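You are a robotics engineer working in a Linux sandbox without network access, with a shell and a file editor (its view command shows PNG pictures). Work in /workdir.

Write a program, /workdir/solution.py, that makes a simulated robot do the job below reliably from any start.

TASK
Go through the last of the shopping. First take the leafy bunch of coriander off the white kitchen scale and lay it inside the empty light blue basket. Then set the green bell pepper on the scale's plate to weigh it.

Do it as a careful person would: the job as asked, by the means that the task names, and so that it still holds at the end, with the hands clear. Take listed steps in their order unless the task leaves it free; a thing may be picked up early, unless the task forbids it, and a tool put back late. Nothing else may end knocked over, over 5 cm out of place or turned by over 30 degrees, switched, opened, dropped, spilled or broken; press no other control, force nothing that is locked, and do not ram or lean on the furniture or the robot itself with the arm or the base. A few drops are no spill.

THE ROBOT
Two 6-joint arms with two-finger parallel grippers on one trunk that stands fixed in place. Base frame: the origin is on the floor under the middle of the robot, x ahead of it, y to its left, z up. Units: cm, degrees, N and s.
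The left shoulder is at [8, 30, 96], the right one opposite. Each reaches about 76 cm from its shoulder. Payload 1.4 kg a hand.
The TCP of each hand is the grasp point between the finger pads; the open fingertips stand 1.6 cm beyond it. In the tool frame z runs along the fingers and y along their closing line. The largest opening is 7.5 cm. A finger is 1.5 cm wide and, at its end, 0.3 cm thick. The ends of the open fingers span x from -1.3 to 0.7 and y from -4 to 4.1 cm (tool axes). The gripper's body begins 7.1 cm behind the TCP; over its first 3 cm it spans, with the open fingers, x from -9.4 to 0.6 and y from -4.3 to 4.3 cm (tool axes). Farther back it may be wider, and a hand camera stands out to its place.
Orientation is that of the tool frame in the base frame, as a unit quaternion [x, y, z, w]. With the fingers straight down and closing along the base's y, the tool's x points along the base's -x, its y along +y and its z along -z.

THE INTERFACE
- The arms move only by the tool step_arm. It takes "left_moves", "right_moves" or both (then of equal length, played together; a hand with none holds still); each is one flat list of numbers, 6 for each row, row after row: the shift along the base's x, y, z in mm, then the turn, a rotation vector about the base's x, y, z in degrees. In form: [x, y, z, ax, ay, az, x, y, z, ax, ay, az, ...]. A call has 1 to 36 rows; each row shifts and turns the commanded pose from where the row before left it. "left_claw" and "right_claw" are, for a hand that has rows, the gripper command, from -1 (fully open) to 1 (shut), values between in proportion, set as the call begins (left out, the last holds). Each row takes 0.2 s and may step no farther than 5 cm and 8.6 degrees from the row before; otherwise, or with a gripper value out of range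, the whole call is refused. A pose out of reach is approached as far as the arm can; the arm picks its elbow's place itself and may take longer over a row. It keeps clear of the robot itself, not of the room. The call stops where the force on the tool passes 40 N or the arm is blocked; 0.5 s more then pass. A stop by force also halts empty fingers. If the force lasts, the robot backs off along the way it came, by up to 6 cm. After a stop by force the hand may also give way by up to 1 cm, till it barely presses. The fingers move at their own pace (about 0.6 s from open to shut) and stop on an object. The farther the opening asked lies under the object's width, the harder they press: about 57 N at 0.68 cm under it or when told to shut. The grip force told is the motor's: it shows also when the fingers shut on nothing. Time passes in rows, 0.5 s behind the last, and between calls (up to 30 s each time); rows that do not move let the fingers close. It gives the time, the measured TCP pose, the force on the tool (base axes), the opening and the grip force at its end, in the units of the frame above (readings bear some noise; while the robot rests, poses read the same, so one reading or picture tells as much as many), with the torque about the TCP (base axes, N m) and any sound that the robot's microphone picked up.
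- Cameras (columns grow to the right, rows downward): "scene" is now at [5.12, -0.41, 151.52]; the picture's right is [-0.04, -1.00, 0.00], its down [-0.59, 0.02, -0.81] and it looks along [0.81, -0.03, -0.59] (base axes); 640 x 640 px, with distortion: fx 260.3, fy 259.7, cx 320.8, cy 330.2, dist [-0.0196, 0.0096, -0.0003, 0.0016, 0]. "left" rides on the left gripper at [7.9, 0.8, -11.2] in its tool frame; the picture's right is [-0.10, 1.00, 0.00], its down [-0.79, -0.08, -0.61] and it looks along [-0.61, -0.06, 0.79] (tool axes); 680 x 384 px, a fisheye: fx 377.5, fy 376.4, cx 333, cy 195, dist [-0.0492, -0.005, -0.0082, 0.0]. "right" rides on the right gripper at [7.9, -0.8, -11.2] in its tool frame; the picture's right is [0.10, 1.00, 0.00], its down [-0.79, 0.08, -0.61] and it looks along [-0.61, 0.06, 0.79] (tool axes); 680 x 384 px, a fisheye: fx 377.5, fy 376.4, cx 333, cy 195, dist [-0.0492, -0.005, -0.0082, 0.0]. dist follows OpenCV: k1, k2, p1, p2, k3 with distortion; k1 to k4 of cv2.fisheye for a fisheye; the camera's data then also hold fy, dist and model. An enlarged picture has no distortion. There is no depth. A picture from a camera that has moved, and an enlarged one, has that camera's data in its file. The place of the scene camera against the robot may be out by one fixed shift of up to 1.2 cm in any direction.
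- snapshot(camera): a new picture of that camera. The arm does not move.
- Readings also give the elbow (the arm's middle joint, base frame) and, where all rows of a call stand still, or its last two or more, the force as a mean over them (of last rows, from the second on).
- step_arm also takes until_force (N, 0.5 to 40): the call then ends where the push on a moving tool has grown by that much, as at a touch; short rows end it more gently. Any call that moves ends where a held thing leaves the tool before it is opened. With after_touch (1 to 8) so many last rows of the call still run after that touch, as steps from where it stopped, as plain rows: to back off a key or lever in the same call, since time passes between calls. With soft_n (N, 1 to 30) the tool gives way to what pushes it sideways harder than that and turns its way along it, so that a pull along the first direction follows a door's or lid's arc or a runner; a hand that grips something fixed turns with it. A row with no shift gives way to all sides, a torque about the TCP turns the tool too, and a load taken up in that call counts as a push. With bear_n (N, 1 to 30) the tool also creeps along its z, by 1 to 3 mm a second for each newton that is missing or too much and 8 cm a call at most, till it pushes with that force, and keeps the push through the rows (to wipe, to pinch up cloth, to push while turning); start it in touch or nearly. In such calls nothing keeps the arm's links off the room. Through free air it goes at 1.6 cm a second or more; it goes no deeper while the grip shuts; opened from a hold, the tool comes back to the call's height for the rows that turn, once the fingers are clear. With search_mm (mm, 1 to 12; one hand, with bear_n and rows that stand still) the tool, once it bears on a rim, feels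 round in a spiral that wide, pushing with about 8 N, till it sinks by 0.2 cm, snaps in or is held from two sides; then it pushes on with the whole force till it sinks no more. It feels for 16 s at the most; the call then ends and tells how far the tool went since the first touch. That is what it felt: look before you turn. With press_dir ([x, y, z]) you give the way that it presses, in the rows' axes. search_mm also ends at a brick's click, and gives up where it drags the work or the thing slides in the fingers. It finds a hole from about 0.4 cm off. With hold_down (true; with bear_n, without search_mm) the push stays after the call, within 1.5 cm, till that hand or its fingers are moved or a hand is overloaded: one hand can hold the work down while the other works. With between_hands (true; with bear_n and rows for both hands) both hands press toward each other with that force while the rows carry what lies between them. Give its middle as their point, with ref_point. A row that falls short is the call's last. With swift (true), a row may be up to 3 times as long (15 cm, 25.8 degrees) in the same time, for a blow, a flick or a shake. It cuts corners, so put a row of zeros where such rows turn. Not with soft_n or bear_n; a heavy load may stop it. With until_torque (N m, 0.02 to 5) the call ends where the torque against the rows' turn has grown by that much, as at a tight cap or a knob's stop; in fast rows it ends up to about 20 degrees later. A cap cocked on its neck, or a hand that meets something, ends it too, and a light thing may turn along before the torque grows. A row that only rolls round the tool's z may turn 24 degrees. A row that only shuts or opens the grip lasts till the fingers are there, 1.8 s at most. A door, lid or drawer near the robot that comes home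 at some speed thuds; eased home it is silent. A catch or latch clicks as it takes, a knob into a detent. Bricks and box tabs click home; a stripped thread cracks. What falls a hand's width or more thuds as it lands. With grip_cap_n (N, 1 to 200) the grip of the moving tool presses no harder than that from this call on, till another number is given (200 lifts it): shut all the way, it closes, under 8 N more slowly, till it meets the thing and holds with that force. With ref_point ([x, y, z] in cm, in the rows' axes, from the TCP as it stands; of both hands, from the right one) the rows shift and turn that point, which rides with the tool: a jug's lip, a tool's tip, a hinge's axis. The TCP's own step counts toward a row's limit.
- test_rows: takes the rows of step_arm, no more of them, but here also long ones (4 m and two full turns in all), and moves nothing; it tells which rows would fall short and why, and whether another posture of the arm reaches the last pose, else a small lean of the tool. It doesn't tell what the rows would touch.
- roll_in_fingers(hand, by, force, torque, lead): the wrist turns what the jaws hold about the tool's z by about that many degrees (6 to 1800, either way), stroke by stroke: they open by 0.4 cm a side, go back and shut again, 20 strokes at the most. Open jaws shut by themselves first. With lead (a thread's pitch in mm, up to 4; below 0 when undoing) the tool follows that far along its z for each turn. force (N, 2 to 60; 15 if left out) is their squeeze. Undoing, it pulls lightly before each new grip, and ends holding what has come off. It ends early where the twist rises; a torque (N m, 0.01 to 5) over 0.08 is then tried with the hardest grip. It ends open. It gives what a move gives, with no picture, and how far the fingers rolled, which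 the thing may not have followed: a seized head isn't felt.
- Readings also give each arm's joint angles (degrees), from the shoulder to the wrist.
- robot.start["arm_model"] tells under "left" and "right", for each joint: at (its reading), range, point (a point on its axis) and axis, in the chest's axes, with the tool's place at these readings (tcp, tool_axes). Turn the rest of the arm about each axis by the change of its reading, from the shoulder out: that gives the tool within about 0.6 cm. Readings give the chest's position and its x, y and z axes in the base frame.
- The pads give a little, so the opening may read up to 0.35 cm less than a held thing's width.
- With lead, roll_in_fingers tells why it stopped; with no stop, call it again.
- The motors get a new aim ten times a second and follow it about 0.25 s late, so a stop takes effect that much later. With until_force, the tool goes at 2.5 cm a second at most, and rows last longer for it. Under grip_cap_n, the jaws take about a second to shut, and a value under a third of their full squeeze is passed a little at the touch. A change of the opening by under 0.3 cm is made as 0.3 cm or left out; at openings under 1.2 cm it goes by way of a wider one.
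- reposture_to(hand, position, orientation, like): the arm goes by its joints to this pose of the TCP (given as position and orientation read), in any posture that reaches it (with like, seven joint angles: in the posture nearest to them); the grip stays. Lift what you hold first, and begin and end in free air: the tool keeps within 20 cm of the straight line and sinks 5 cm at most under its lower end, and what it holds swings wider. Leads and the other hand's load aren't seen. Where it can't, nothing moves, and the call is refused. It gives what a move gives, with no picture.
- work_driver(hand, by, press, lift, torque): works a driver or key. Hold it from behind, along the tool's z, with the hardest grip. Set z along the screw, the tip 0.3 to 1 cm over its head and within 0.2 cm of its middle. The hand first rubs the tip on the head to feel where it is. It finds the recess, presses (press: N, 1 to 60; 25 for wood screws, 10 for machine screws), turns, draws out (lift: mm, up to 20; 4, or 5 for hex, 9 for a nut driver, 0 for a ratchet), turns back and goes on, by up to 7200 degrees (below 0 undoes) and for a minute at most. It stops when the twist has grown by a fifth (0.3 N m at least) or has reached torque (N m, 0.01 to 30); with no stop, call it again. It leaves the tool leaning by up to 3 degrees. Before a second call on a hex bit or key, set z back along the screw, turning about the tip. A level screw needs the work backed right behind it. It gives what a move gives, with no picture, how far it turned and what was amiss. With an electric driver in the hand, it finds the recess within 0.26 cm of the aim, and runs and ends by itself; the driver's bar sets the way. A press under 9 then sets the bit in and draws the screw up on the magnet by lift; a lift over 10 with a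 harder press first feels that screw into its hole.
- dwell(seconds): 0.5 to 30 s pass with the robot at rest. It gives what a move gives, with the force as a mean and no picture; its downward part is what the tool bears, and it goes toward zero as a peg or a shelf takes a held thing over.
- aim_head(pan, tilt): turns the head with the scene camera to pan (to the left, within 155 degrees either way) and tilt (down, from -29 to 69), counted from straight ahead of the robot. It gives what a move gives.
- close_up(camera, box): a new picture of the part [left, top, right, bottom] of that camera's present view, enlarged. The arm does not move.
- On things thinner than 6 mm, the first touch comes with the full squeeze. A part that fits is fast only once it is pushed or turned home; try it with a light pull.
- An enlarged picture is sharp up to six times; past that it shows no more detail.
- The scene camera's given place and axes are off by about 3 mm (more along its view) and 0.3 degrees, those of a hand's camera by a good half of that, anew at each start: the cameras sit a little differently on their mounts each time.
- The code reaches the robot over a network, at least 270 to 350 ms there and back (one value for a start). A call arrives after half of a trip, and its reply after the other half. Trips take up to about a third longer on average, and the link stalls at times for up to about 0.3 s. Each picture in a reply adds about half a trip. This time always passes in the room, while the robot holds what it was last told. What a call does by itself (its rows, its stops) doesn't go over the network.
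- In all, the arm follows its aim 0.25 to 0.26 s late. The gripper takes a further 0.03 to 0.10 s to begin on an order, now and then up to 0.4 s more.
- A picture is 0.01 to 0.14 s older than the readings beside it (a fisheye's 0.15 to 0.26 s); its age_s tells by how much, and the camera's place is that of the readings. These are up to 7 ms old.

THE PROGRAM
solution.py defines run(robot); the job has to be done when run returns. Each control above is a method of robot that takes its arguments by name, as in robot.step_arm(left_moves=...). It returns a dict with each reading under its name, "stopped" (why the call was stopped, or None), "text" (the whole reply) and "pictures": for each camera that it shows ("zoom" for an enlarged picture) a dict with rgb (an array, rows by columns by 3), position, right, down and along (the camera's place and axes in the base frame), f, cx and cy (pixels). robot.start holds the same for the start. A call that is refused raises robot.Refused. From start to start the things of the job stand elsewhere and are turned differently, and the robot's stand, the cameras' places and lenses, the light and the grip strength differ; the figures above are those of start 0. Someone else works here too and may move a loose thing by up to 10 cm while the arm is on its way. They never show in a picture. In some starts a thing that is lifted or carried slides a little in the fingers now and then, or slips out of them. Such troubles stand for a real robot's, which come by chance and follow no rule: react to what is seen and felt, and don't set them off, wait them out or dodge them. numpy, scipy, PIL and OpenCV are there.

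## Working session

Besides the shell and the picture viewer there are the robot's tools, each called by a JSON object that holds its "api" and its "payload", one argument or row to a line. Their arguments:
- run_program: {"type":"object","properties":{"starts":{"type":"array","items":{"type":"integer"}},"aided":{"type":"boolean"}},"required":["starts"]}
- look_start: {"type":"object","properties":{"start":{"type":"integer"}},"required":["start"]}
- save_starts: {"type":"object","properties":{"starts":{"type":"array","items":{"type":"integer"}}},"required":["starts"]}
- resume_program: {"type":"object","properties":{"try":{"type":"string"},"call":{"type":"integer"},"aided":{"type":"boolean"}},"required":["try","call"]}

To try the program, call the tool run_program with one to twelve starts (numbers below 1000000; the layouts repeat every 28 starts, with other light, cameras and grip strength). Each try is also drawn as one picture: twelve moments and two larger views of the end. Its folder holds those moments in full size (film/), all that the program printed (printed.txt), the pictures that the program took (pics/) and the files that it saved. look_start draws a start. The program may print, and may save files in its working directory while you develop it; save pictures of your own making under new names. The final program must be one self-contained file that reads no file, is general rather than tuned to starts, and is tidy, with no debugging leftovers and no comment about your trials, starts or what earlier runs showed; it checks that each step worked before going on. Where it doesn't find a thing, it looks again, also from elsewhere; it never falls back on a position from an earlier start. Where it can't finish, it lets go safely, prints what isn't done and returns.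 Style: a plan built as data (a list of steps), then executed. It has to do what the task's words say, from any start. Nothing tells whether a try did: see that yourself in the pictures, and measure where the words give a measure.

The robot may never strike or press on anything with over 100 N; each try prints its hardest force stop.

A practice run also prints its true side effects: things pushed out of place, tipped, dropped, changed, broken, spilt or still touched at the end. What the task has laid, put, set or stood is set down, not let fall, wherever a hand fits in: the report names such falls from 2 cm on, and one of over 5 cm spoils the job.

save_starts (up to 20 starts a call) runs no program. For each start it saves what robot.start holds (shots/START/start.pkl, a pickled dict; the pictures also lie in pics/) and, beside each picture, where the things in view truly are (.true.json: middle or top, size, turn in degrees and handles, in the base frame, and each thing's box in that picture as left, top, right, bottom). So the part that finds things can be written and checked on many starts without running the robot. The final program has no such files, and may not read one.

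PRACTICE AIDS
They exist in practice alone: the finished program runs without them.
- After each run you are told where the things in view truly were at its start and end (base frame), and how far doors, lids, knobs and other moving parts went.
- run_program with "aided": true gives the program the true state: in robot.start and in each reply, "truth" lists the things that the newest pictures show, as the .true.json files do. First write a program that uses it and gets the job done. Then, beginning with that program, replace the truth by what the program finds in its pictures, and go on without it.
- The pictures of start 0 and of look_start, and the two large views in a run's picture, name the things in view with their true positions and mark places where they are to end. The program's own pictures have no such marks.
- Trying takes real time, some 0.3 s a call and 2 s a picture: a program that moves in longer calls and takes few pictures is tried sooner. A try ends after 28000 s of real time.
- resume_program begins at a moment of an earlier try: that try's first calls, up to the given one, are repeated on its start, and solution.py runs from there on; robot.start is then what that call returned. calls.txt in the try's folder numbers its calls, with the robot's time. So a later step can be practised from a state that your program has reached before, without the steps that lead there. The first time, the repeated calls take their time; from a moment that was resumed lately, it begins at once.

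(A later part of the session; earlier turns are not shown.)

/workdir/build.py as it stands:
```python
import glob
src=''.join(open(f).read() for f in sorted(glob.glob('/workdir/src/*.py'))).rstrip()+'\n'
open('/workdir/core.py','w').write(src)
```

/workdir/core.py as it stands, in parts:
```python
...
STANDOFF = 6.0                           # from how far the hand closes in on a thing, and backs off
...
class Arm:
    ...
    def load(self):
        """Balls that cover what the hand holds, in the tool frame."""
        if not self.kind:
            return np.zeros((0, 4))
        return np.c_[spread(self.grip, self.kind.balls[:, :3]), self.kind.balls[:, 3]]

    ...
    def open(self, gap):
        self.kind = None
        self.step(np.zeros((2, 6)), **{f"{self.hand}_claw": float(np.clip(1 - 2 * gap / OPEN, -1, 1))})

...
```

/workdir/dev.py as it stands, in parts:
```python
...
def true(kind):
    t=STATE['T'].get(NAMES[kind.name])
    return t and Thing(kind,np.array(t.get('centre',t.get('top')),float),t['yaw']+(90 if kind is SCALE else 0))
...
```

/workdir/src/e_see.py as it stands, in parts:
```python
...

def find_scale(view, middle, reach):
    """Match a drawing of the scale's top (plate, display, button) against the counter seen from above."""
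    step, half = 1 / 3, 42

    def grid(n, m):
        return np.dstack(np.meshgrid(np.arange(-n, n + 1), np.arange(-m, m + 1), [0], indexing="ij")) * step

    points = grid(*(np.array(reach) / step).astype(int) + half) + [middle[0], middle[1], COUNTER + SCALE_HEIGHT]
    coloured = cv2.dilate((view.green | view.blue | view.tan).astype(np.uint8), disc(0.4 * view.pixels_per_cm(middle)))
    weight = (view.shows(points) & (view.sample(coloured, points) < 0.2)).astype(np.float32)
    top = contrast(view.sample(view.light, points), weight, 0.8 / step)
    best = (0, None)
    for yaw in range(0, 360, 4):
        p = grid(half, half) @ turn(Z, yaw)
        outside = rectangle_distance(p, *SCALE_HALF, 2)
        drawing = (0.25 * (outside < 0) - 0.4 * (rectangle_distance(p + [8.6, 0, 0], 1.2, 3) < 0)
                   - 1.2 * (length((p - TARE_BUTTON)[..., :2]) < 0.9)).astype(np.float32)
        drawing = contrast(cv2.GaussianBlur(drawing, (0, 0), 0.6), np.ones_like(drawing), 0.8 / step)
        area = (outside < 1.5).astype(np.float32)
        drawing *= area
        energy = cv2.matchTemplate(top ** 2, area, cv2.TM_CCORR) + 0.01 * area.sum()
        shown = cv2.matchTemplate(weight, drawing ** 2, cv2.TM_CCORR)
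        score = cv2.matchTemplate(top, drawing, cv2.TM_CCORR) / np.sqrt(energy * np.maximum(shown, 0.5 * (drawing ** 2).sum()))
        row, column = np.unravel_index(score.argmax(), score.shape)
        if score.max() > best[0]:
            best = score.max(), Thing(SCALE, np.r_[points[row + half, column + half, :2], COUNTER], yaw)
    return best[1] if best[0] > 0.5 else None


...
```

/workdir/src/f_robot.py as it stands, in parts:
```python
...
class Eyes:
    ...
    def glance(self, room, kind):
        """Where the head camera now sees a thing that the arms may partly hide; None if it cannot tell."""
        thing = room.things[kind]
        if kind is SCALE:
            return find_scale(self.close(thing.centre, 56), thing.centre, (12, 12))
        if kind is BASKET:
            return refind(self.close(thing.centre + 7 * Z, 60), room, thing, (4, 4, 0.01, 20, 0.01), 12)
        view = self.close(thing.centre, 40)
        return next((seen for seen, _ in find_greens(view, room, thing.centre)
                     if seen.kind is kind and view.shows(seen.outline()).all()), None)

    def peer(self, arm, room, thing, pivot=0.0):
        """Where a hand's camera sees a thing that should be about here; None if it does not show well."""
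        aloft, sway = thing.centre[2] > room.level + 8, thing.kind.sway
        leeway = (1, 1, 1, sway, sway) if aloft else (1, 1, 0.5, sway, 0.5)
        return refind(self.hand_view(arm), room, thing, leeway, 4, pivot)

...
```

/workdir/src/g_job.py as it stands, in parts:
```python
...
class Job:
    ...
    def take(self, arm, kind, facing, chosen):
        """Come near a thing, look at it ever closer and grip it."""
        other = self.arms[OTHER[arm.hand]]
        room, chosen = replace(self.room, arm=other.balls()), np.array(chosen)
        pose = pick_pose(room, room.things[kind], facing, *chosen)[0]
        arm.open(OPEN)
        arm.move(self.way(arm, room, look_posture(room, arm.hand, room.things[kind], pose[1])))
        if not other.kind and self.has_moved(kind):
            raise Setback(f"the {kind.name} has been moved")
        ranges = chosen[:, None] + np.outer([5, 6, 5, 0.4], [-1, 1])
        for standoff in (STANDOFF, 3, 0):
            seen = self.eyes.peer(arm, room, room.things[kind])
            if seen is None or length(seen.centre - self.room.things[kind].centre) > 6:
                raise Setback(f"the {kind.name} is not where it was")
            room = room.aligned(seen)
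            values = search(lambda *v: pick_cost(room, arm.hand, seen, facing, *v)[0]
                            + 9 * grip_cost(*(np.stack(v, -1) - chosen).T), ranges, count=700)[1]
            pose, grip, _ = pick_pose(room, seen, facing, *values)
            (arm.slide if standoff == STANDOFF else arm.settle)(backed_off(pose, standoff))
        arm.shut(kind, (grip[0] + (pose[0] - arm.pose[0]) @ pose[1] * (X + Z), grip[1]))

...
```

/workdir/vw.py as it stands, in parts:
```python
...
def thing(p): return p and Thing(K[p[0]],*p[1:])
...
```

{"api": "run_program", "payload": {
  "starts": [2,23,5],
  "aided": true
}}

```text
start 2: the program ran to its end; ended at 497 s after 221 calls; force stops 0; side effects: none; picture: runs/010_start2/film.png
truly, at the start (base frame, cm): coriander bunch middle [60.0, 20.6, 89.5], turned -90.0 degrees; green pepper middle [62.8, 44.7, 88.6], turned -54.0 degrees; kitchen scale pan top [59.8, 18.1, 87.8], turned -90.0 degrees; kitchen scale tare button middle [49.4, 12.6, 87.9], slid to -0.0 (shut 0.0, open 0.2); kitchen scale middle [58.0, 18.1, 86.9], turned -90.0 degrees; blue basket middle [60.7, -13.2, 92.5], turned 111.0 degrees; left basket handle middle [64.5, -22.9, 98.6], turned to -0.0 degrees (shut 0.0, open 100.0); top left unit drawer middle [63.8, 38.5, 73.5], slid to 0.0 (shut 0.0, open 47.5); right basket handle middle [56.9, -3.5, 98.6], turned to -0.0 degrees (shut 0.0, open 100.0); second left unit drawer middle [63.8, 38.5, 60.1], slid to 0.0 (shut 0.0, open 47.5); measuring jug middle [58.0, 67.0, 93.2], turned 110.0 degrees; green bean middle [77.7, -46.7, 94.5], turned -103.0 degrees; green bean middle [78.2, -47.7, 93.3], turned -99.0 degrees; left middle cupboard door middle [43.9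, -11.7, 48.5], turned to 0.0 degrees (shut 0.0, open 108.0); green bean middle [82.3, -42.9, 93.7], turned -132.0 degrees; green bean middle [82.7, -41.4, 93.4], turned -138.0 degrees
truly, at the end (base frame, cm): coriander bunch middle [62.1, -13.6, 88.2], turned -50.0 degrees; green pepper middle [57.0, 17.6, 90.4], turned -79.0 degrees; measuring jug middle [58.0, 67.0, 93.2], turned 110.0 degrees
truly, parts that move: kitchen scale tare button slides from 0 (shut) to 2 (open) mm: -0 at the start, -0 to -0 on the way, -0 at the end; left basket handle turns from 0 (shut) to 100 (open) degrees: -0 at the start, -0 to -0 on the way, -0 at the end; top left unit drawer slides from 0 (shut) to 475 (open) mm: 0 at the start, 0 to 0 on the way, 0 at the end; right basket handle turns from 0 (shut) to 100 (open) degrees: -0 at the start, -0 to -0 on the way, -0 at the end; second left unit drawer slides from 0 (shut) to 475 (open) mm: 0 at the start, 0 to 0 on the way, 0 at the end; left middle cupboard door turns from 0 (shut) to 108 (open) degrees: 0 at the start, 0 to 0 on the way, 0 at the end; freezer box lid turns from 0 (shut) to 105 (open) degrees: -0 at the start, -0 to -0 on the way, -0 at the end; ceramic hot plate heat dial turns from 210 (shut) to 0 (open) degrees: 210 at the start, 210 to 210 on the way, 210 at the end
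Done: raise the hands out of the head camera's way.
Done: lay the coriander in the basket.
Done: set the pepper on the scale's plate.

start 23: the program ran to its end; ended at 208 s after 101 calls; force stops 0; side effects: none; picture: runs/010_start23/film.png
truly, at the start (base frame, cm): coriander bunch middle [55.0, -1.7, 89.5], turned -90.0 degrees; blue basket top [46.6, -25.0, 86.4], turned 180.0 degrees; green pepper middle [59.1, 23.0, 88.6], turned 177.0 degrees; kitchen scale pan top [54.8, -4.2, 87.8], turned -90.0 degrees; blue basket middle [46.6, -25.0, 92.5], turned 180.0 degrees; right basket handle middle [36.2, -24.9, 98.6], turned to -0.0 degrees (shut 0.0, open 100.0); top left unit drawer middle [58.8, 38.5, 73.5], slid to 0.0 (shut 0.0, open 47.5); left basket handle middle [57.0, -25.1, 98.6], turned to -0.0 degrees (shut 0.0, open 100.0); kitchen scale tare button middle [44.4, -9.7, 87.9], slid to -0.0 (shut 0.0, open 0.2); green bean middle [72.7, -44.7, 93.5], turned -107.0 degrees; second left unit drawer middle [58.8, 38.5, 60.1], slid to 0.0 (shut 0.0, open 47.5); green bean middle [72.7, -46.7, 94.5], turned -103.0 degrees; green bean middle [73.2, -47.7, 93.3], turned -99.0 degrees; kitchen scale middle [53.0, -4.2, 86.9], turned -90.0 degrees; green bean middle [74.7, -50.2, 93.9], turned -37.0 degrees; measuring jug middle [53.0, 67.0, 93.2], turned 110.0 degrees
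truly, at the end (base frame, cm): coriander bunch middle [46.7, -24.3, 88.1], turned -166.0 degrees; blue basket top [46.6, -25.0, 86.4], turned 179.0 degrees; green pepper middle [56.6, -3.1, 90.4], turned 156.0 degrees; kitchen scale pan top [54.8, -4.3, 87.8], turned -90.0 degrees; right basket handle middle [36.2, -24.9, 98.6], turned to -0.0 degrees (shut 0.0, open 100.0); measuring jug middle [53.0, 67.0, 93.2], turned 110.0 degrees; blue basket middle [46.6, -25.0, 92.5], turned 179.0 degrees
truly, parts that move: right basket handle turns from 0 (shut) to 100 (open) degrees: -0 at the start, -0 to -0 on the way, -0 at the end; top left unit drawer slides from 0 (shut) to 475 (open) mm: 0 at the start, 0 to 0 on the way, 0 at the end; left basket handle turns from 0 (shut) to 100 (open) degrees: -0 at the start, -0 to -0 on the way, -0 at the end; kitchen scale tare button slides from 0 (shut) to 2 (open) mm: -0 at the start, -0 to -0 on the way, -0 at the end; second left unit drawer slides from 0 (shut) to 475 (open) mm: 0 at the start, 0 to 0 on the way, 0 at the end; freezer box lid turns from 0 (shut) to 105 (open) degrees: -0 at the start, -0 to -0 on the way, -0 at the end; ceramic hot plate heat dial turns from 210 (shut) to 0 (open) degrees: 210 at the start, 210 to 210 on the way, 210 at the end; third left unit drawer slides from 0 (shut) to 475 (open) mm: 0 at the start, 0 to 0 on the way, 0 at the end
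Done: raise the hands out of the head camera's way.
Done: lay the coriander in the basket.
Done: set the pepper on the scale's plate.

start 5: the program ran to its end; ended at 224 s after 98 calls; force stops 0; side effects: none; picture: runs/010_start5/film.png
truly, at the start (base frame, cm): coriander bunch middle [56.1, 0.5, 89.5], turned -90.0 degrees; green pepper middle [77.6, 16.8, 88.6], turned -157.0 degrees; kitchen scale pan top [55.9, -2.0, 87.8], turned -90.0 degrees; blue basket middle [55.6, -27.3, 92.5], turned -96.0 degrees; kitchen scale tare button middle [45.5, -7.5, 87.9], slid to -0.0 (shut 0.0, open 0.2); right basket handle middle [54.6, -37.6, 98.6], turned to -0.0 degrees (shut 0.0, open 100.0); top left unit drawer middle [63.8, 33.5, 73.5], slid to 0.0 (shut 0.0, open 47.5); left basket handle middle [56.6, -17.0, 98.6], turned to -0.0 degrees (shut 0.0, open 100.0); kitchen scale middle [54.1, -2.0, 86.9], turned -90.0 degrees; measuring jug middle [58.0, 62.0, 93.2], turned 110.0 degrees; second left unit drawer middle [63.8, 33.5, 60.1], slid to 0.0 (shut 0.0, open 47.5); left middle cupboard door middle [43.9, -16.7, 48.5], turned to 0.0 degrees (shut 0.0, open 108.0)
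truly, at the end (base frame, cm): coriander bunch middle [57.7, -28.6, 88.1], turned -99.0 degrees; blue basket top [55.4, -27.4, 86.4], turned -95.0 degrees; green pepper middle [56.5, -2.1, 90.4], turned 165.0 degrees; kitchen scale pan top [55.9, -2.0, 87.8], turned -90.0 degrees; right basket handle middle [54.5, -37.7, 98.6], turned to -0.0 degrees (shut 0.0, open 100.0); measuring jug middle [58.0, 62.0, 93.2], turned 110.0 degrees
truly, parts that move: kitchen scale tare button slides from 0 (shut) to 2 (open) mm: -0 at the start, -0 to -0 on the way, -0 at the end; right basket handle turns from 0 (shut) to 100 (open) degrees: -0 at the start, -0 to -0 on the way, -0 at the end; top left unit drawer slides from 0 (shut) to 475 (open) mm: 0 at the start, 0 to 0 on the way, 0 at the end; left basket handle turns from 0 (shut) to 100 (open) degrees: -0 at the start, -0 to -0 on the way, -0 at the end; second left unit drawer slides from 0 (shut) to 475 (open) mm: 0 at the start, 0 to 0 on the way, 0 at the end; left middle cupboard door turns from 0 (shut) to 108 (open) degrees: 0 at the start, 0 to 0 on the way, 0 at the end; ceramic hot plate heat dial turns from 210 (shut) to 0 (open) degrees: 210 at the start, 210 to 210 on the way, 210 at the end; freezer box lid turns from 0 (shut) to 105 (open) degrees: -0 at the start, -0 to -0 on the way, -0 at the end
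Done: raise the hands out of the head camera's way.
Done: lay the coriander in the basket.
Done: set the pepper on the scale's plate.
```

```bash
cd /workdir && cat > lg.sh <<'E'
#!/bin/bash
# lg.sh run_dir [from] [to]
cat runs/$1/log.txt | grep -v "^ *[0-9]* *[0-9.]*     \(left\|right\)" | grep -v "greens\|way clear\|PRINT Done\|SURVEY scale\|TEXT" | awk -v a=${2:-0} -v b=${3:-9999} '$1>=a && $1<=b {$2="";print}' | sed 's/coriander/C/g;s/pepper/P/g;s/misfit/m/;s/zspan/zs/g;s/\[ /[/g;s/ \]/]/g;s/ p-\?0 / /g' | cut -c1-${W:-190}
E
./lg.sh 010_start2 | grep -v "SURVEY\|settled" | head -90
```

```text
12  GRIP left 0 [8.08 -37.24 6.51 -4.04] 22s
16  glance C [59.93 21.04 89.6] -90 ERR [-0.07 0.44 0.1] 0.2 zs 3.7 m 0.18
17  peer left C [60.48 21.08 89.19] -85 ERR [0.48 0.48 -0.31] 5.2 zs 3.7 m 0.13
19  peer left C [60.42 20.73 89.26] -87 ERR [0.42 0.13 -0.24] 3.5 zs 3.7 m 0.12
22  peer left C [60.57 20.56 89.28] -86 ERR [0.57 -0.04 -0.22] 3.8 zs 3.7 m 0.08
27  held left C [61.36 20.59 92.16] -75 ERR [0.36 -0.21 -0.34] 0.7 zs 3.5 m 0.12 along -4.5
27  LAY 36.2 [0.17 -0.71 0.64 23.47 -2.21]
27  MEET (array([52.61, 17.56, 110.05]), 0, array([0. , -17.69, 91. , 3.7])) 8s
32  held left C [57.16 16.43 109.97] -13 p-4 ERR [0.56 -0.07 -0.63] 2.0 zs 6.6 m 0.14 along -4.6
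35  peer right C [56.93 16.83 109.61] -10 p3 ERR [0.33 0.43 -1.09] 4.9 zs 6.5 m 0.17
37  peer right C [57.49 16.64 110.04] -11 p4 ERR [0.89 0.24 -0.76] 4.1 zs 6.6 m 0.15
40  peer right C [59.14 17.68 110.46] -13 p-16 ERR [2.54 1.28 -0.34] 2.2 zs 6.6 m 0.48
49  held right C [60.94 17.06 111.24] -4 p-6 ERR [4.34 0.66 0.54] 11.1 zs 9.2 m 0.58 along 1.4
49  LAY 8.0 [-0.46 -0.42 0.84 -110.41 3.9]
51  held right C [65.6 -10.35 103.52] -49 p2 ERR [3. -2.35 -0.78] 6.3 zs 7.1 m 0.35 along 1.6
53  glance basket [60.97 -12.83 86.] 110 ERR [0.27 0.37 -0.] -0.7 m 0.13
55  LOAD C [64.61 -7.72 103.6] -53 p-2 ERR [2.11 0.28 -1.8] 1.5 zs 7.1 m 0.17 | read C [65.4 -10.55 103.32] -44 p-2 ERR [2.9 -2.55 -2.08] 10.9 zs 7.1
55  LAY 8.7 [-0.48 -0.4 0.86 -111.52 4.39]
59  touched [65.27 -17.27 88.09]
62  peer right None m 0.62 guess C [64.06 -16.35 88.76] -44 ERR [1.86 -2.75 0.56] 7.2 zs 5.4
79  GRIP left 180 [1.31 8.08 -15.05 -0.74] 4s
83  glance None m 0.03
84  peer left P [62.61 44.47 88.02] -56 ERR [-0.19 -0.23 -0.58] -1.8 m 0.18
86  peer left P [62.66 44.73 87.89] -56 ERR [-0.14 0.03 -0.71] -1.8 m 0.15
89  peer left P [62.78 44.76 87.76] -56 ERR [-0.02 0.06 -0.84] -1.8 m 0.15
96  held left P [62.94 44.64 89.46] -55 ERR [0.44 -0.06 -1.44] -0.5 m 0.22 along -1.0
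96  LAY 0.0 [-0. 0. -0.41 0.02 0.11]
96  MEET None 0s
98  held left P [60.8 20.54 92.44] -79 p-1 ERR [0.4 0.04 -1.46] -0.4 m 0.21 along -1.0
100  glance scale [57.33 18.67 86.] 180 ERR [-0.67 0.57 0.] -180.0 m 0.21
100  LAY 0.0 [-0. 0. -0.41 0.16 0.18]
100  MEET None 0s
102  held left P [56.02 18.84 91.92] -82 ERR [0.42 0.14 -1.58] -1.0 m 0.20 along -1.0
104  glance scale [57.33 18.67 86.] 180 ERR [-0.67 0.57 0.] -180.0 m 0.20
106  LOAD P [56.63 19.71 92.1] -82 ERR [1.03 1.11 -1.4] -1.5 m 0.16 | read P [56.03 18.84 91.92] -82 p-1 ERR [0.43 0.24 -1.58] -0.7
106  LAY 0.0 [-0. 0. -0.42 0.04 0.15]
112  touched [54.64 18.67 90.93]
115  peer left P [54.77 17.88 89.58] -84 ERR [0.07 0.28 -0.82] -0.6 m 0.14
124  GRIP left 180 [-2.36 1.38 -8.62 -0.8] 4s
128  glance None m 0.08
129  peer left P [54.53 17.94 90.] -84 ERR [-0.17 0.34 -0.4] -0.9 m 0.17
131  peer left P [54.66 18.06 89.84] -84 ERR [-0.04 0.46 -0.56] -1.2 m 0.14
135  peer left P [54.72 18.07 89.72] -85 ERR [0.02 0.47 -0.68] -1.6 m 0.15
139  held left P [54.56 18.05 90.88] -87 p-1 ERR [0.26 0.45 -1.22] -4.1 m 0.18 along -1.1
139  LAY 0.1 [-0.02 0. -0.42 2.41 -0.68]
139  MEET None 0s
141  held left P [59.46 18.77 91.75] -83 p-1 ERR [0.36 0.37 -1.15] -3.3 m 0.26 along -1.1
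143  glance scale [57.33 18.67 86.] 180 ERR [-0.67 0.57 0.] -180.0 m 0.26
143  LAY 0.0 [0. -0. -0.49 0.04 0.01]
143  MEET None 0s
145  held left P [55.86 18.64 91.08] -97 p-1 ERR [0.26 0.24 -1.02] -4.0 m 0.18 along -1.2
147  glance scale [57.33 18.67 86.] 180 ERR [-0.67 0.57 0.] -180.0 m 0.18
149  LOAD P [56.22 19.18 91.18] -98 ERR [0.62 0.78 -0.92] -4.9 m 0.11 | read P [55.93 18.63 91.09] -97 p-1 ERR [0.33 0.23 -1.01] -4.2
149  LAY 0.0 [-0. 0. -0.5 0.02 -0.02]
154  touched [55.49 19.12 89.72]
157  peer left P [55.24 18.45 89.35] -101 ERR [0.24 0.45 -1.05] -3.1 m 0.16
166  GRIP left 180 [-0.48 4.18 -7.74 -0.8] 4s
170  glance None m 0.20
171  peer left P [54.69 18.38 89.96] -97 ERR [-0.21 0.28 -0.44] -2.1 m 0.17
173  peer left P [54.85 18.5 89.79] -97 ERR [-0.05 0.4 -0.61] -2.2 m 0.14
177  peer left P [54.92 18.46 89.69] -97 ERR [0.12 0.36 -0.71] -1.5 m 0.14
184  held left P [54.6 18.42 89.62] -99 ERR [0.2 0.32 -1.28] -2.5 m 0.18 along -1.0
184  LAY 0.1 [-0.03 0.01 -0.41 2.29 -0.66]
184  MEET None 0s
186  held left P [59.12 18.99 90.55] -83 p-1 ERR [0.32 0.49 -1.45] -1.4 m 0.22 along -1.0
188  glance scale [57.33 18.67 86.] 180 ERR [-0.67 0.57 0.] -180.0 m 0.22
188  LAY 0.0 [0. -0. -0.42 -0.02 0.04]
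188  MEET None 0s
190  held left P [55.38 18.9 89.7] -84 ERR [0.18 0.3 -1.4] -3.0 m 0.22 along -0.9
192  glance scale [57.33 18.67 86.] 0 ERR [-0.67 0.57 0.] 0.0 m 0.22
192  LAY 0.0 [-0.02 0.01 -0.42 1.57 -0.49]
192  MEET None 0s
194  held left P [58.59 18.75 91.03] -83 p-1 ERR [0.29 0.35 -1.47] -2.3 m 0.21 along -1.0
196  glance scale [57.33 18.67 86.] 180 ERR [-0.67 0.57 0.] -180.0 m 0.21
196  LAY 0.0 [-0. -0. -0.42 -0.02 0.01]
196  MEET None 0s
198  held left P [55.35 18.92 89.88] -84 ERR [0.15 0.32 -1.42] -2.8 m 0.20 along -1.0
200  glance scale [57.33 18.67 86.] 0 ERR [-0.67 0.57 0.] 0.0 m 0.20
202  LOAD P [56.07 19.65 90.06] -84 ERR [0.87 1.05 -1.24] -3.2 m 0.13 | read P [55.38 18.93 89.88] -84 ERR [0.18 0.33 -1.42] -2.5
202  LAY 0.0 [-0.01 0. -0.42 0.7 -0.28]
209  touched [58.17 18.91 89.6]
212  peer left P [57.54 18.1 89.04] -84 ERR [0.24 0.4 -1.46] -2.2 m 0.21
```

```bash
cd /workdir && for r in 010_start23 010_start5; do echo == $r; ./lg.sh $r | grep -v "SURVEY\|MEET None"; done; python3 -c "
import json;print([t for t in json.load(open('shots/2/pics/000_scene.true.json')) if 'pan' in t['name']])" 2>&1 | tail -1
```

```text
== 010_start23
14  GRIP right 180 [-9.39 -38.6 -10.35 -5.98] 9s
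18  glance None m 0.23
19  peer right C [54.54 -2.58 89.49] 270 ERR [-0.46 -0.88 -0.01] 0.1 zs 3.7 m 0.18
21  peer right C [54.18 -1.35 89.32] 265 ERR [-0.82 0.35 -0.18] -4.6 zs 3.7 m 0.15
23  settled [-0.02 -0.07 -0.14] 0.4 deg [32.53 49.82 51.54 44.43 17.97 -41.17]
24  peer right C [54.75 -2.58 88.34] 265 ERR [-0.25 -0.88 -1.16] -5.3 zs 3.7 m 0.26
28  settled [0.23 0.34 -0.] 1.1 deg [31.41 53.31 53.94 37.68 18.98 -41.68]
31  held right C [53.46 -2.05 91.62] -102 ERR [0.46 0.05 -0.18] 1.5 zs 3.4 m 0.18 along -5.4
31  LAY 3.0 [0.18 0.09 0.7 -18.58 5.32]
33  held right C [54.67 -18.11 104.85] -140 p20 ERR [0.77 -0.11 -0.45] -0.1 zs 9.9 m 0.17 along -5.6
35  glance basket [47.89 -25.03 86.] -0 ERR [1.29 -0.03 -0.] -0.3 m 0.20
37  LOAD C [55.41 -18.24 105.1] -142 p20 ERR [1.51 -0.24 -0.2] -1.7 zs 9.9 m 0.21 | read C [54.54 -17.93 104.82] -142 p21 ERR [0.64 0.07 -0.48] -2.1 zs 9.9
37  LAY 3.0 [0.16 0.08 0.69 -18.4 6.16]
40  settled [-0.01 -0.03 -0.08] 0.2 deg [4.28 22.11 105.21 11.8 12.37 -1.93]
41  touched [52.99 -23.12 87.66]
44  peer right C [47.42 -24.02 87.71] -169 ERR [0.72 0.28 -0.39] -3.0 zs 3.7 m 0.08
61  GRIP left 180 [0.21 -31.95 -6.97 1.] 4s
65  glance None m inf
66  peer left P [59.8 22.37 88.57] 178 ERR [0.7 -0.63 -0.03] 0.9 m 0.07
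68  peer left P [59.57 22.64 88.56] 178 ERR [0.47 -0.36 -0.04] 0.8 m 0.09
70  settled [0.04 0.05 -0.04] 0.2 deg [-5.76 37.73 73.36 36.32 -3.97 -6.92]
71  peer left P [59.46 22.63 88.6] 178 ERR [0.36 -0.37 -0.] 0.9 m 0.10
75  settled [0.13 0. 0.23] 0.5 deg [-6.36 40.66 74.4 32.14 -3.12 -7.52]
78  held left P [58.97 22.6 90.5] 178 p-1 ERR [0.27 -0.3 0.2] 0.2 m 0.13 along 0.6
78  LAY 0.1 [-0.02 0.04 -0.98 1.79 2.26]
80  held left P [57. -2.85 93.56] 164 p3 ERR [0.2 -0.85 0.36] 1.4 m 0.11 along 0.6
82  glance scale [54. -4. 86.] 0 ERR [1. 0.3 0.] 0.0 m 0.11
84  LOAD None m inf | read P [57.08 -2.56 93.51] 164 p3 ERR [0.28 -0.56 0.31] 1.5
84  LAY 0.1 [-0.02 0.04 -0.98 1.73 2.25]
88  settled [0.05 0.02 0.16] 0.5 deg [-33.67 58.07 36.73 49.61 2.63 -18.59]
89  touched [55.68 -3.89 90.63]
92  peer left P [56.52 -4.24 90.85] 163 ERR [0.22 -0.74 0.45] 0.5 m 0.10
== 010_start5
12  GRIP right 180 [-13.82 -38.99 -13.96 -5.86] 23s
16  glance None m 0.09
17  peer right C [56.13 -0.16 89.46] 269 ERR [0.03 -0.66 -0.04] -1.0 zs 3.7 m 0.13
19  peer right C [55.91 1.27 89.32] 265 ERR [-0.19 0.77 -0.18] -5.1 zs 3.7 m 0.14
21  settled [0.04 0.03 0.18] 0.5 deg [34.94 54.85 43.2 43.26 12.73 -35.85]
22  peer right C [56.32 0.54 89.46] 269 ERR [0.22 0.04 -0.04] -1.3 zs 3.7 m 0.13
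24  settled [0. -0.04 -0.2] 0.2 deg [33.97 59.45 40.95 42.44 15.66 -40.11]
27  held right C [56.14 0.15 92.93] -102 p-3 ERR [0.14 -0.15 0.33] -10.8 zs 3.7 m 0.13 along -5.8
27  LAY 2.8 [0.08 -0.16 0.33 -2.66 0.13]
29  held right C [61.32 -25.64 102.] -108 p2 ERR [0.12 0.06 -0.3] -8.4 zs 6.1 m 0.12 along -6.0
31  glance basket [56.66 -27.85 86.] 84 ERR [1.06 -0.55 -0.] -0.1 m 0.16
33  LOAD None m inf | read C [60.57 -25.35 101.64] -110 p2 ERR [-0.63 0.35 -0.56] -10.0 zs 6.2
33  LAY 2.5 [-0.03 -0.12 0.3 -3.82 -0.8]
38  settled [0.08 -0.05 -0.21] 0.2 deg [2.03 43.51 66.48 45.46 33.24 -64.26]
39  touched [59.63 -22.3 88.43]
42  peer right C [57.94 -28.8 87.02] -102 ERR [0.24 -0.2 -1.08] -3.5 zs 3.7 m 0.24
59  GRIP left 180 [-8.78 -57.86 -26.56 1.] 3s
63  glance None m 0.39
64  peer left P [77.94 16.68 87.44] 206 ERR [0.34 -0.12 -1.16] 2.6 m 0.07
66  peer left P [78.09 16.83 87.61] 206 ERR [0.49 0.03 -0.99] 2.7 m 0.08
68  settled [-0.04 -0.05 0.23] 0.2 deg [-11.47 63.74 42.62 15.34 10.63 -34.53]
69  peer left P [78.2 16.84 87.85] 206 ERR [0.6 0.04 -0.75] 2.8 m 0.07
71  settled [0.04 0.03 0.14] 0.3 deg [-11.59 74.68 26.49 20.03 10.72 -34.89]
74  held left P [77.97 16.93 89.24] -164 ERR [0.77 -0.07 -0.36] -5.6 m 0.14 along 2.2
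74  LAY 0.3 [-0. 0. 0.82 -3.17 -2.86]
76  held left P [58.45 -1.61 92.17] 165 p-3 ERR [0.55 -0.41 -0.43] -6.6 m 0.13 along 2.5
78  glance scale [55. -2.33 86.] 0 ERR [0.9 -0.33 0.] 0.0 m 0.13
80  LOAD None m 0.13 | read P [58.51 -1.35 92.07] 165 p-4 ERR [0.61 -0.15 -0.53] -6.5
80  LAY 0.5 [-0. 0. 0.81 -3.72 -3.55]
85  settled [-0.14 0.06 -0.43] 0.5 deg [-30.93 33.76 90.42 1.63 0.01 -25.13]
86  touched [54.63 -1.31 90.28]
89  peer left P [56.93 -2.26 89.75] 163 ERR [0.43 -0.16 -0.65] -2.2 m 0.09
TypeError: string indices must be integers, not 'str'
```

```bash
cd /workdir && python3 - <<'E'
def sub(f,a,b):
    s=open(f).read();assert s.count(a)==1,(f,a,s.count(a));open(f,'w').write(s.replace(a,b))
f='src/e_see.py'
sub(f,'def find_scale(view, middle, reach):','def find_scale(view, middle, reach, yaws=range(0, 360, 4)):')
sub(f,'    for yaw in range(0, 360, 4):\n','    for yaw in yaws:\n')
f='src/f_robot.py'
sub(f,'thing.centre, (12, 12))','thing.centre, (12, 12), thing.yaw + np.arange(-80, 81, 4))')
sub(f,'def peer(self, arm, room, thing, pivot=0.0):','def peer(self, arm, room, thing, doubt=1.0, pivot=0.0):')
sub(f,'room, thing, leeway, 4, pivot)','room, thing, doubt * np.array(leeway), 4, pivot)')
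f='src/g_job.py'
sub(f,'for standoff in (STANDOFF, 3, 0):','for doubt, standoff in ((1, STANDOFF), (0.6, 3), (0.35, 0)):')
sub(f,'seen = self.eyes.peer(arm, room, room.things[kind])','seen = self.eyes.peer(arm, room, room.things[kind], doubt)')
E
python3 build.py; python3 -c "
import json;d=json.load(open('shots/2/pics/000_scene.true.json'));d=d if isinstance(d,list) else [v for v in d.values() if isinstance(v,list)][0];print([t for t in d if 'pan' in t['name']])"
```

```text
[{'name': 'kitchen scale pan', 'top': [59.8, 18.1, 87.8], 'size': [14.6, 14.0], 'yaw': -90.0}]
```

{"api": "run_program", "payload": {
  "starts": [1,10,12,6,37,41],
  "aided": true
}}

```text
start 1: the program ran to its end; ended at 257 s after 109 calls; force stops 0; side effects: none; picture: runs/011_start1/film.png
truly, at the start (base frame, cm): coriander bunch middle [60.0, 2.0, 89.5], turned -90.0 degrees; green pepper middle [76.6, 17.4, 88.6], turned -87.0 degrees; kitchen scale pan top [59.8, -0.5, 87.8], turned -90.0 degrees; right basket handle middle [59.3, -29.1, 98.6], turned to -0.0 degrees (shut 0.0, open 100.0); blue basket middle [59.3, -39.5, 92.5], turned 90.0 degrees; kitchen scale tare button middle [49.4, -6.0, 87.9], slid to -0.0 (shut 0.0, open 0.2); top left unit drawer middle [63.8, 43.5, 73.5], slid to 0.0 (shut 0.0, open 47.5); kitchen scale middle [58.0, -0.5, 86.9], turned -90.0 degrees; left basket handle middle [59.3, -49.9, 98.6], turned to -0.0 degrees (shut 0.0, open 100.0); second left unit drawer middle [63.8, 43.5, 60.1], slid to 0.0 (shut 0.0, open 47.5)
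truly, at the end (base frame, cm): coriander bunch middle [61.8, -41.3, 88.2], turned 113.0 degrees; blue basket top [60.5, -39.9, 86.4], turned 93.0 degrees; green pepper middle [59.3, -2.3, 90.4], turned -64.0 degrees; kitchen scale pan top [59.8, -0.5, 87.8], turned -90.0 degrees; left basket handle middle [61.0, -50.3, 98.6], turned to -0.0 degrees (shut 0.0, open 100.0)
truly, parts that move: right basket handle turns from 0 (shut) to 100 (open) degrees: -0 at the start, -0 to -0 on the way, -0 at the end; kitchen scale tare button slides from 0 (shut) to 2 (open) mm: -0 at the start, -0 to -0 on the way, -0 at the end; top left unit drawer slides from 0 (shut) to 475 (open) mm: 0 at the start, 0 to 0 on the way, 0 at the end; left basket handle turns from 0 (shut) to 100 (open) degrees: -0 at the start, -0 to -0 on the way, -0 at the end; second left unit drawer slides from 0 (shut) to 475 (open) mm: 0 at the start, 0 to 0 on the way, 0 at the end; ceramic hot plate heat dial turns from 210 (shut) to 0 (open) degrees: 210 at the start, 210 to 210 on the way, 210 at the end; freezer box lid turns from 0 (shut) to 105 (open) degrees: -0 at the start, -0 to -0 on the way, -0 at the end
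Done: raise the hands out of the head camera's way.
Done: lay the coriander in the basket.
Done: set the pepper on the scale's plate.

start 10: the program ran to its end; ended at 310 s after 133 calls; force stops 0; side effects: none; picture: runs/011_start10/film.png
truly, at the start (base frame, cm): coriander bunch middle [50.0, 29.3, 89.5], turned -90.0 degrees; blue basket top [49.5, -10.0, 86.4], turned 33.0 degrees; green pepper middle [71.0, 45.2, 88.6], turned 107.0 degrees; kitchen scale pan top [49.8, 26.8, 87.8], turned -90.0 degrees; kitchen scale tare button middle [39.4, 21.3, 87.9], slid to -0.0 (shut 0.0, open 0.2); left basket handle middle [40.8, -15.7, 98.6], turned to -0.0 degrees (shut 0.0, open 100.0); kitchen scale middle [48.0, 26.8, 86.9], turned -90.0 degrees; blue basket middle [49.5, -10.0, 92.5], turned 33.0 degrees; green bean middle [67.7, -41.7, 94.5], turned -103.0 degrees; top left unit drawer middle [53.8, 43.5, 73.5], slid to 0.0 (shut 0.0, open 47.5); green bean middle [72.0, -37.4, 91.9], turned -132.0 degrees; right basket handle middle [58.2, -4.3, 98.6], turned to -0.0 degrees (shut 0.0, open 100.0); green bean middle [69.7, -45.2, 93.9], turned -37.0 degrees; green bean middle [72.3, -37.9, 93.7], turned -132.0 degrees; green bean middle [72.7, -36.4, 93.4], turned -138.0 degrees; green bean middle [73.2, -34.7, 93.3], turned -158.0 degrees
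truly, at the end (base frame, cm): coriander bunch middle [50.1, -14.3, 88.1], turned 39.0 degrees; blue basket top [49.4, -10.6, 86.4], turned 29.0 degrees; green pepper middle [51.0, 29.7, 90.4], turned 151.0 degrees; kitchen scale pan top [49.8, 26.8, 87.8], turned -90.0 degrees; measuring jug middle [51.1, 74.1, 93.2], turned 128.0 degrees; kitchen scale tare button middle [39.4, 21.3, 87.9], slid to -0.0 (shut 0.0, open 0.2); left basket handle middle [40.3, -15.7, 98.6], turned to -0.0 degrees (shut 0.0, open 100.0); kitchen scale middle [48.0, 26.8, 86.9], turned -90.0 degrees
truly, parts that move: kitchen scale tare button slides from 0 (shut) to 2 (open) mm: -0 at the start, -0 to -0 on the way, -0 at the end; left basket handle turns from 0 (shut) to 100 (open) degrees: -0 at the start, -0 to -0 on the way, -0 at the end; top left unit drawer slides from 0 (shut) to 475 (open) mm: 0 at the start, 0 to 0 on the way, 0 at the end; right basket handle turns from 0 (shut) to 100 (open) degrees: -0 at the start, -0 to -0 on the way, -0 at the end; second left unit drawer slides from 0 (shut) to 475 (open) mm: 0 at the start, 0 to 0 on the way, 0 at the end; freezer box lid turns from 0 (shut) to 105 (open) degrees: -0 at the start, -0 to -0 on the way, -0 at the end; ceramic hot plate heat dial turns from 210 (shut) to 0 (open) degrees: 210 at the start, 210 to 210 on the way, 210 at the end
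Done: raise the hands out of the head camera's way.
Setback: the coriander is not in the right hand.
Done: lay the coriander in the basket.
Done: set the pepper on the scale's plate.

start 12: the program ran to its end; ended at 316 s after 132 calls; force stops 0; side effects: none; picture: runs/011_start12/film.png
truly, at the start (base frame, cm): coriander bunch middle [60.0, 23.5, 89.5], turned -90.0 degrees; blue basket top [62.1, -10.9, 86.4], turned -19.0 degrees; green pepper middle [62.1, 52.5, 88.6], turned 11.0 degrees; kitchen scale pan top [59.8, 21.0, 87.8], turned -90.0 degrees; kitchen scale tare button middle [49.4, 15.5, 87.9], slid to -0.0 (shut 0.0, open 0.2); kitchen scale middle [58.0, 21.0, 86.9], turned -90.0 degrees; left basket handle middle [52.3, -7.5, 98.6], turned to -0.0 degrees (shut 0.0, open 100.0); blue basket middle [62.1, -10.9, 92.5], turned -19.0 degrees; top left unit drawer middle [63.8, 38.5, 73.5], slid to 0.0 (shut 0.0, open 47.5); right basket handle middle [71.9, -14.3, 98.6], turned to -0.0 degrees (shut 0.0, open 100.0); second left unit drawer middle [63.8, 38.5, 60.1], slid to 0.0 (shut 0.0, open 47.5); green bean middle [77.7, -44.7, 93.5], turned -107.0 degrees; measuring jug middle [58.0, 67.0, 93.2], turned 110.0 degrees; green bean middle [77.7, -46.7, 94.5], turned -103.0 degrees; green bean middle [78.2, -47.7, 93.3], turned -99.0 degrees; green bean middle [82.0, -42.4, 91.9], turned -132.0 degrees
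truly, at the end (base frame, cm): coriander bunch middle [65.2, -10.0, 88.2], turned -8.0 degrees; blue basket top [64.6, -13.3, 86.4], turned -20.0 degrees; green pepper middle [59.8, 22.3, 90.4], turned -13.0 degrees; kitchen scale pan top [59.8, 21.0, 87.8], turned -90.0 degrees; measuring jug middle [58.0, 67.0, 93.2], turned 110.0 degrees
truly, parts that move: kitchen scale tare button slides from 0 (shut) to 2 (open) mm: -0 at the start, -0 to -0 on the way, -0 at the end; left basket handle turns from 0 (shut) to 100 (open) degrees: -0 at the start, -0 to -0 on the way, -0 at the end; top left unit drawer slides from 0 (shut) to 475 (open) mm: 0 at the start, 0 to 0 on the way, 0 at the end; right basket handle turns from 0 (shut) to 100 (open) degrees: -0 at the start, -0 to -0 on the way, -0 at the end; second left unit drawer slides from 0 (shut) to 475 (open) mm: 0 at the start, 0 to 0 on the way, 0 at the end; left middle cupboard door turns from 0 (shut) to 108 (open) degrees: 0 at the start, 0 to 0 on the way, 0 at the end; freezer box lid turns from 0 (shut) to 105 (open) degrees: -0 at the start, -0 to -0 on the way, -0 at the end; ceramic hot plate heat dial turns from 210 (shut) to 0 (open) degrees: 210 at the start, 210 to 210 on the way, 210 at the end
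Done: raise the hands out of the head camera's way.
Done: lay the coriander in the basket.
Done: set the pepper on the scale's plate.

start 6: the program ran to its end; ended at 233 s after 101 calls; force stops 0; side effects: none; picture: runs/011_start6/film.png
truly, at the start (base frame, cm): coriander bunch middle [55.0, 9.4, 89.5], turned -90.0 degrees; blue basket top [48.8, -24.4, 86.4], turned -13.0 degrees; green pepper middle [53.2, 36.6, 88.6], turned 24.0 degrees; kitchen scale pan top [54.8, 6.9, 87.8], turned -90.0 degrees; blue basket middle [48.8, -24.4, 92.5], turned -13.0 degrees; left basket handle middle [38.7, -22.0, 98.6], turned to -0.0 degrees (shut 0.0, open 100.0); top left unit drawer middle [58.8, 38.5, 73.5], slid to 0.0 (shut 0.0, open 47.5); kitchen scale middle [53.0, 6.9, 86.9], turned -90.0 degrees; right basket handle middle [58.9, -26.8, 98.6], turned to -0.0 degrees (shut 0.0, open 100.0); kitchen scale tare button middle [44.4, 1.4, 87.9], slid to -0.0 (shut 0.0, open 0.2); green bean middle [72.7, -44.7, 93.5], turned -107.0 degrees; second left unit drawer middle [58.8, 38.5, 60.1], slid to 0.0 (shut 0.0, open 47.5); green bean middle [72.7, -46.7, 94.5], turned -103.0 degrees; green bean middle [73.2, -47.7, 93.3], turned -99.0 degrees; green bean middle [74.7, -50.2, 93.9], turned -37.0 degrees; measuring jug middle [53.0, 67.0, 93.2], turned 110.0 degrees
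truly, at the end (base frame, cm): coriander bunch middle [49.4, -24.4, 88.1], turned -170.0 degrees; blue basket top [48.8, -24.4, 86.4], turned -13.0 degrees; green pepper middle [54.5, 6.8, 90.4], turned -21.0 degrees; kitchen scale pan top [54.8, 6.9, 87.8], turned -90.0 degrees; left basket handle middle [38.7, -22.0, 98.6], turned to -0.0 degrees (shut 0.0, open 100.0); blue basket middle [48.8, -24.4, 92.5], turned -13.0 degrees
truly, parts that move: left basket handle turns from 0 (shut) to 100 (open) degrees: -0 at the start, -0 to -0 on the way, -0 at the end; top left unit drawer slides from 0 (shut) to 475 (open) mm: 0 at the start, 0 to 0 on the way, 0 at the end; right basket handle turns from 0 (shut) to 100 (open) degrees: -0 at the start, -0 to -0 on the way, -0 at the end; kitchen scale tare button slides from 0 (shut) to 2 (open) mm: -0 at the start, -0 to -0 on the way, -0 at the end; second left unit drawer slides from 0 (shut) to 475 (open) mm: 0 at the start, 0 to 0 on the way, 0 at the end; freezer box lid turns from 0 (shut) to 105 (open) degrees: -0 at the start, -0 to -0 on the way, -0 at the end; ceramic hot plate heat dial turns from 210 (shut) to 0 (open) degrees: 210 at the start, 210 to 210 on the way, 210 at the end; third left unit drawer slides from 0 (shut) to 475 (open) mm: 0 at the start, 0 to 0 on the way, 0 at the end
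Done: raise the hands out of the head camera's way.
Done: lay the coriander in the basket.
Done: set the pepper on the scale's plate.

start 37: the program ran to its end; ended at 321 s after 132 calls; force stops 0; side effects: none; picture: runs/011_start37/film.png
truly, at the start (base frame, cm): coriander bunch middle [55.0, 19.0, 89.5], turned -90.0 degrees; blue basket top [57.1, -13.3, 86.4], turned -179.0 degrees; green pepper middle [65.7, 40.6, 88.6], turned 121.0 degrees; kitchen scale pan top [54.8, 16.5, 87.8], turned -90.0 degrees; kitchen scale middle [53.0, 16.5, 86.9], turned -90.0 degrees; kitchen scale tare button middle [44.4, 11.0, 87.9], slid to -0.0 (shut 0.0, open 0.2); right basket handle middle [46.7, -13.5, 98.6], turned to -0.0 degrees (shut 0.0, open 100.0); blue basket middle [57.1, -13.3, 92.5], turned -179.0 degrees; top left unit drawer middle [58.8, 38.5, 73.5], slid to 0.0 (shut 0.0, open 47.5); left basket handle middle [67.5, -13.1, 98.6], turned to -0.0 degrees (shut 0.0, open 100.0); second left unit drawer middle [58.8, 38.5, 60.1], slid to 0.0 (shut 0.0, open 47.5); green bean middle [72.7, -46.7, 94.5], turned -103.0 degrees; measuring jug middle [53.0, 67.0, 93.2], turned 110.0 degrees; green bean middle [77.0, -42.4, 91.9], turned -132.0 degrees; green bean middle [77.3, -42.9, 93.7], turned -132.0 degrees; green bean middle [77.7, -41.4, 93.4], turned -138.0 degrees
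truly, at the end (base frame, cm): coriander bunch middle [58.0, -11.1, 88.1], turned 16.0 degrees; blue basket top [59.0, -13.9, 86.4], turned -176.0 degrees; green pepper middle [56.3, 17.2, 90.4], turned 127.0 degrees; kitchen scale pan top [54.8, 16.5, 87.8], turned -90.0 degrees; measuring jug middle [53.3, 67.2, 93.2], turned 112.0 degrees
truly, parts that move: kitchen scale tare button slides from 0 (shut) to 2 (open) mm: -0 at the start, -0 to -0 on the way, -0 at the end; right basket handle turns from 0 (shut) to 100 (open) degrees: -0 at the start, -0 to -0 on the way, -0 at the end; top left unit drawer slides from 0 (shut) to 475 (open) mm: 0 at the start, 0 to 0 on the way, 0 at the end; left basket handle turns from 0 (shut) to 100 (open) degrees: -0 at the start, -0 to -0 on the way, -0 at the end; second left unit drawer slides from 0 (shut) to 475 (open) mm: 0 at the start, 0 to 0 on the way, 0 at the end; freezer box lid turns from 0 (shut) to 105 (open) degrees: -0 at the start, -0 to -0 on the way, -0 at the end; ceramic hot plate heat dial turns from 210 (shut) to 0 (open) degrees: 210 at the start, 210 to 210 on the way, 210 at the end; third left unit drawer slides from 0 (shut) to 475 (open) mm: 0 at the start, 0 to 0 on the way, 0 at the end
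Done: raise the hands out of the head camera's way.
Done: lay the coriander in the basket.
Done: set the pepper on the scale's plate.

start 41: the program ran to its end; ended at 312 s after 131 calls; force stops 0; side effects: none; picture: runs/011_start41/film.png
truly, at the start (base frame, cm): coriander bunch middle [60.0, 11.7, 89.5], turned -90.0 degrees; blue basket top [64.0, -14.3, 86.4], turned -11.0 degrees; green pepper middle [70.1, 39.7, 88.6], turned 57.0 degrees; kitchen scale pan top [59.8, 9.2, 87.8], turned -90.0 degrees; left basket handle middle [53.8, -12.2, 98.6], turned to -0.0 degrees (shut 0.0, open 100.0); kitchen scale middle [58.0, 9.2, 86.9], turned -90.0 degrees; kitchen scale tare button middle [49.4, 3.7, 87.9], slid to -0.0 (shut 0.0, open 0.2); blue basket middle [64.0, -14.3, 92.5], turned -11.0 degrees; top left unit drawer middle [63.8, 38.5, 73.5], slid to 0.0 (shut 0.0, open 47.5); right basket handle middle [74.2, -16.4, 98.6], turned to -0.0 degrees (shut 0.0, open 100.0); second left unit drawer middle [63.8, 38.5, 60.1], slid to 0.0 (shut 0.0, open 47.5); green bean middle [77.7, -44.7, 93.5], turned -107.0 degrees; measuring jug middle [58.0, 67.0, 93.2], turned 110.0 degrees; green bean middle [77.7, -46.7, 94.5], turned -103.0 degrees; left middle cupboard door middle [43.9, -11.7, 48.5], turned to 0.0 degrees (shut 0.0, open 108.0); green bean middle [82.3, -42.9, 93.7], turned -132.0 degrees
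truly, at the end (base frame, cm): coriander bunch middle [64.4, -15.6, 88.2], turned 7.0 degrees; blue basket top [63.2, -17.8, 86.4], turned -10.0 degrees; green pepper middle [59.3, 9.1, 90.4], turned 9.0 degrees; measuring jug middle [58.0, 67.0, 93.2], turned 110.0 degrees
truly, parts that move: left basket handle turns from 0 (shut) to 100 (open) degrees: -0 at the start, -0 to -0 on the way, -0 at the end; kitchen scale tare button slides from 0 (shut) to 2 (open) mm: -0 at the start, -0 to -0 on the way, -0 at the end; top left unit drawer slides from 0 (shut) to 475 (open) mm: 0 at the start, 0 to 0 on the way, 0 at the end; right basket handle turns from 0 (shut) to 100 (open) degrees: -0 at the start, -0 to -0 on the way, -0 at the end; second left unit drawer slides from 0 (shut) to 475 (open) mm: 0 at the start, 0 to 0 on the way, 0 at the end; left middle cupboard door turns from 0 (shut) to 108 (open) degrees: 0 at the start, 0 to 0 on the way, 0 at the end; freezer box lid turns from 0 (shut) to 105 (open) degrees: -0 at the start, -0 to -0 on the way, -0 at the end; ceramic hot plate heat dial turns from 210 (shut) to 0 (open) degrees: 210 at the start, 210 to 210 on the way, 210 at the end
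Done: raise the hands out of the head camera's way.
Done: lay the coriander in the basket.
Done: set the pepper on the scale's plate.
```

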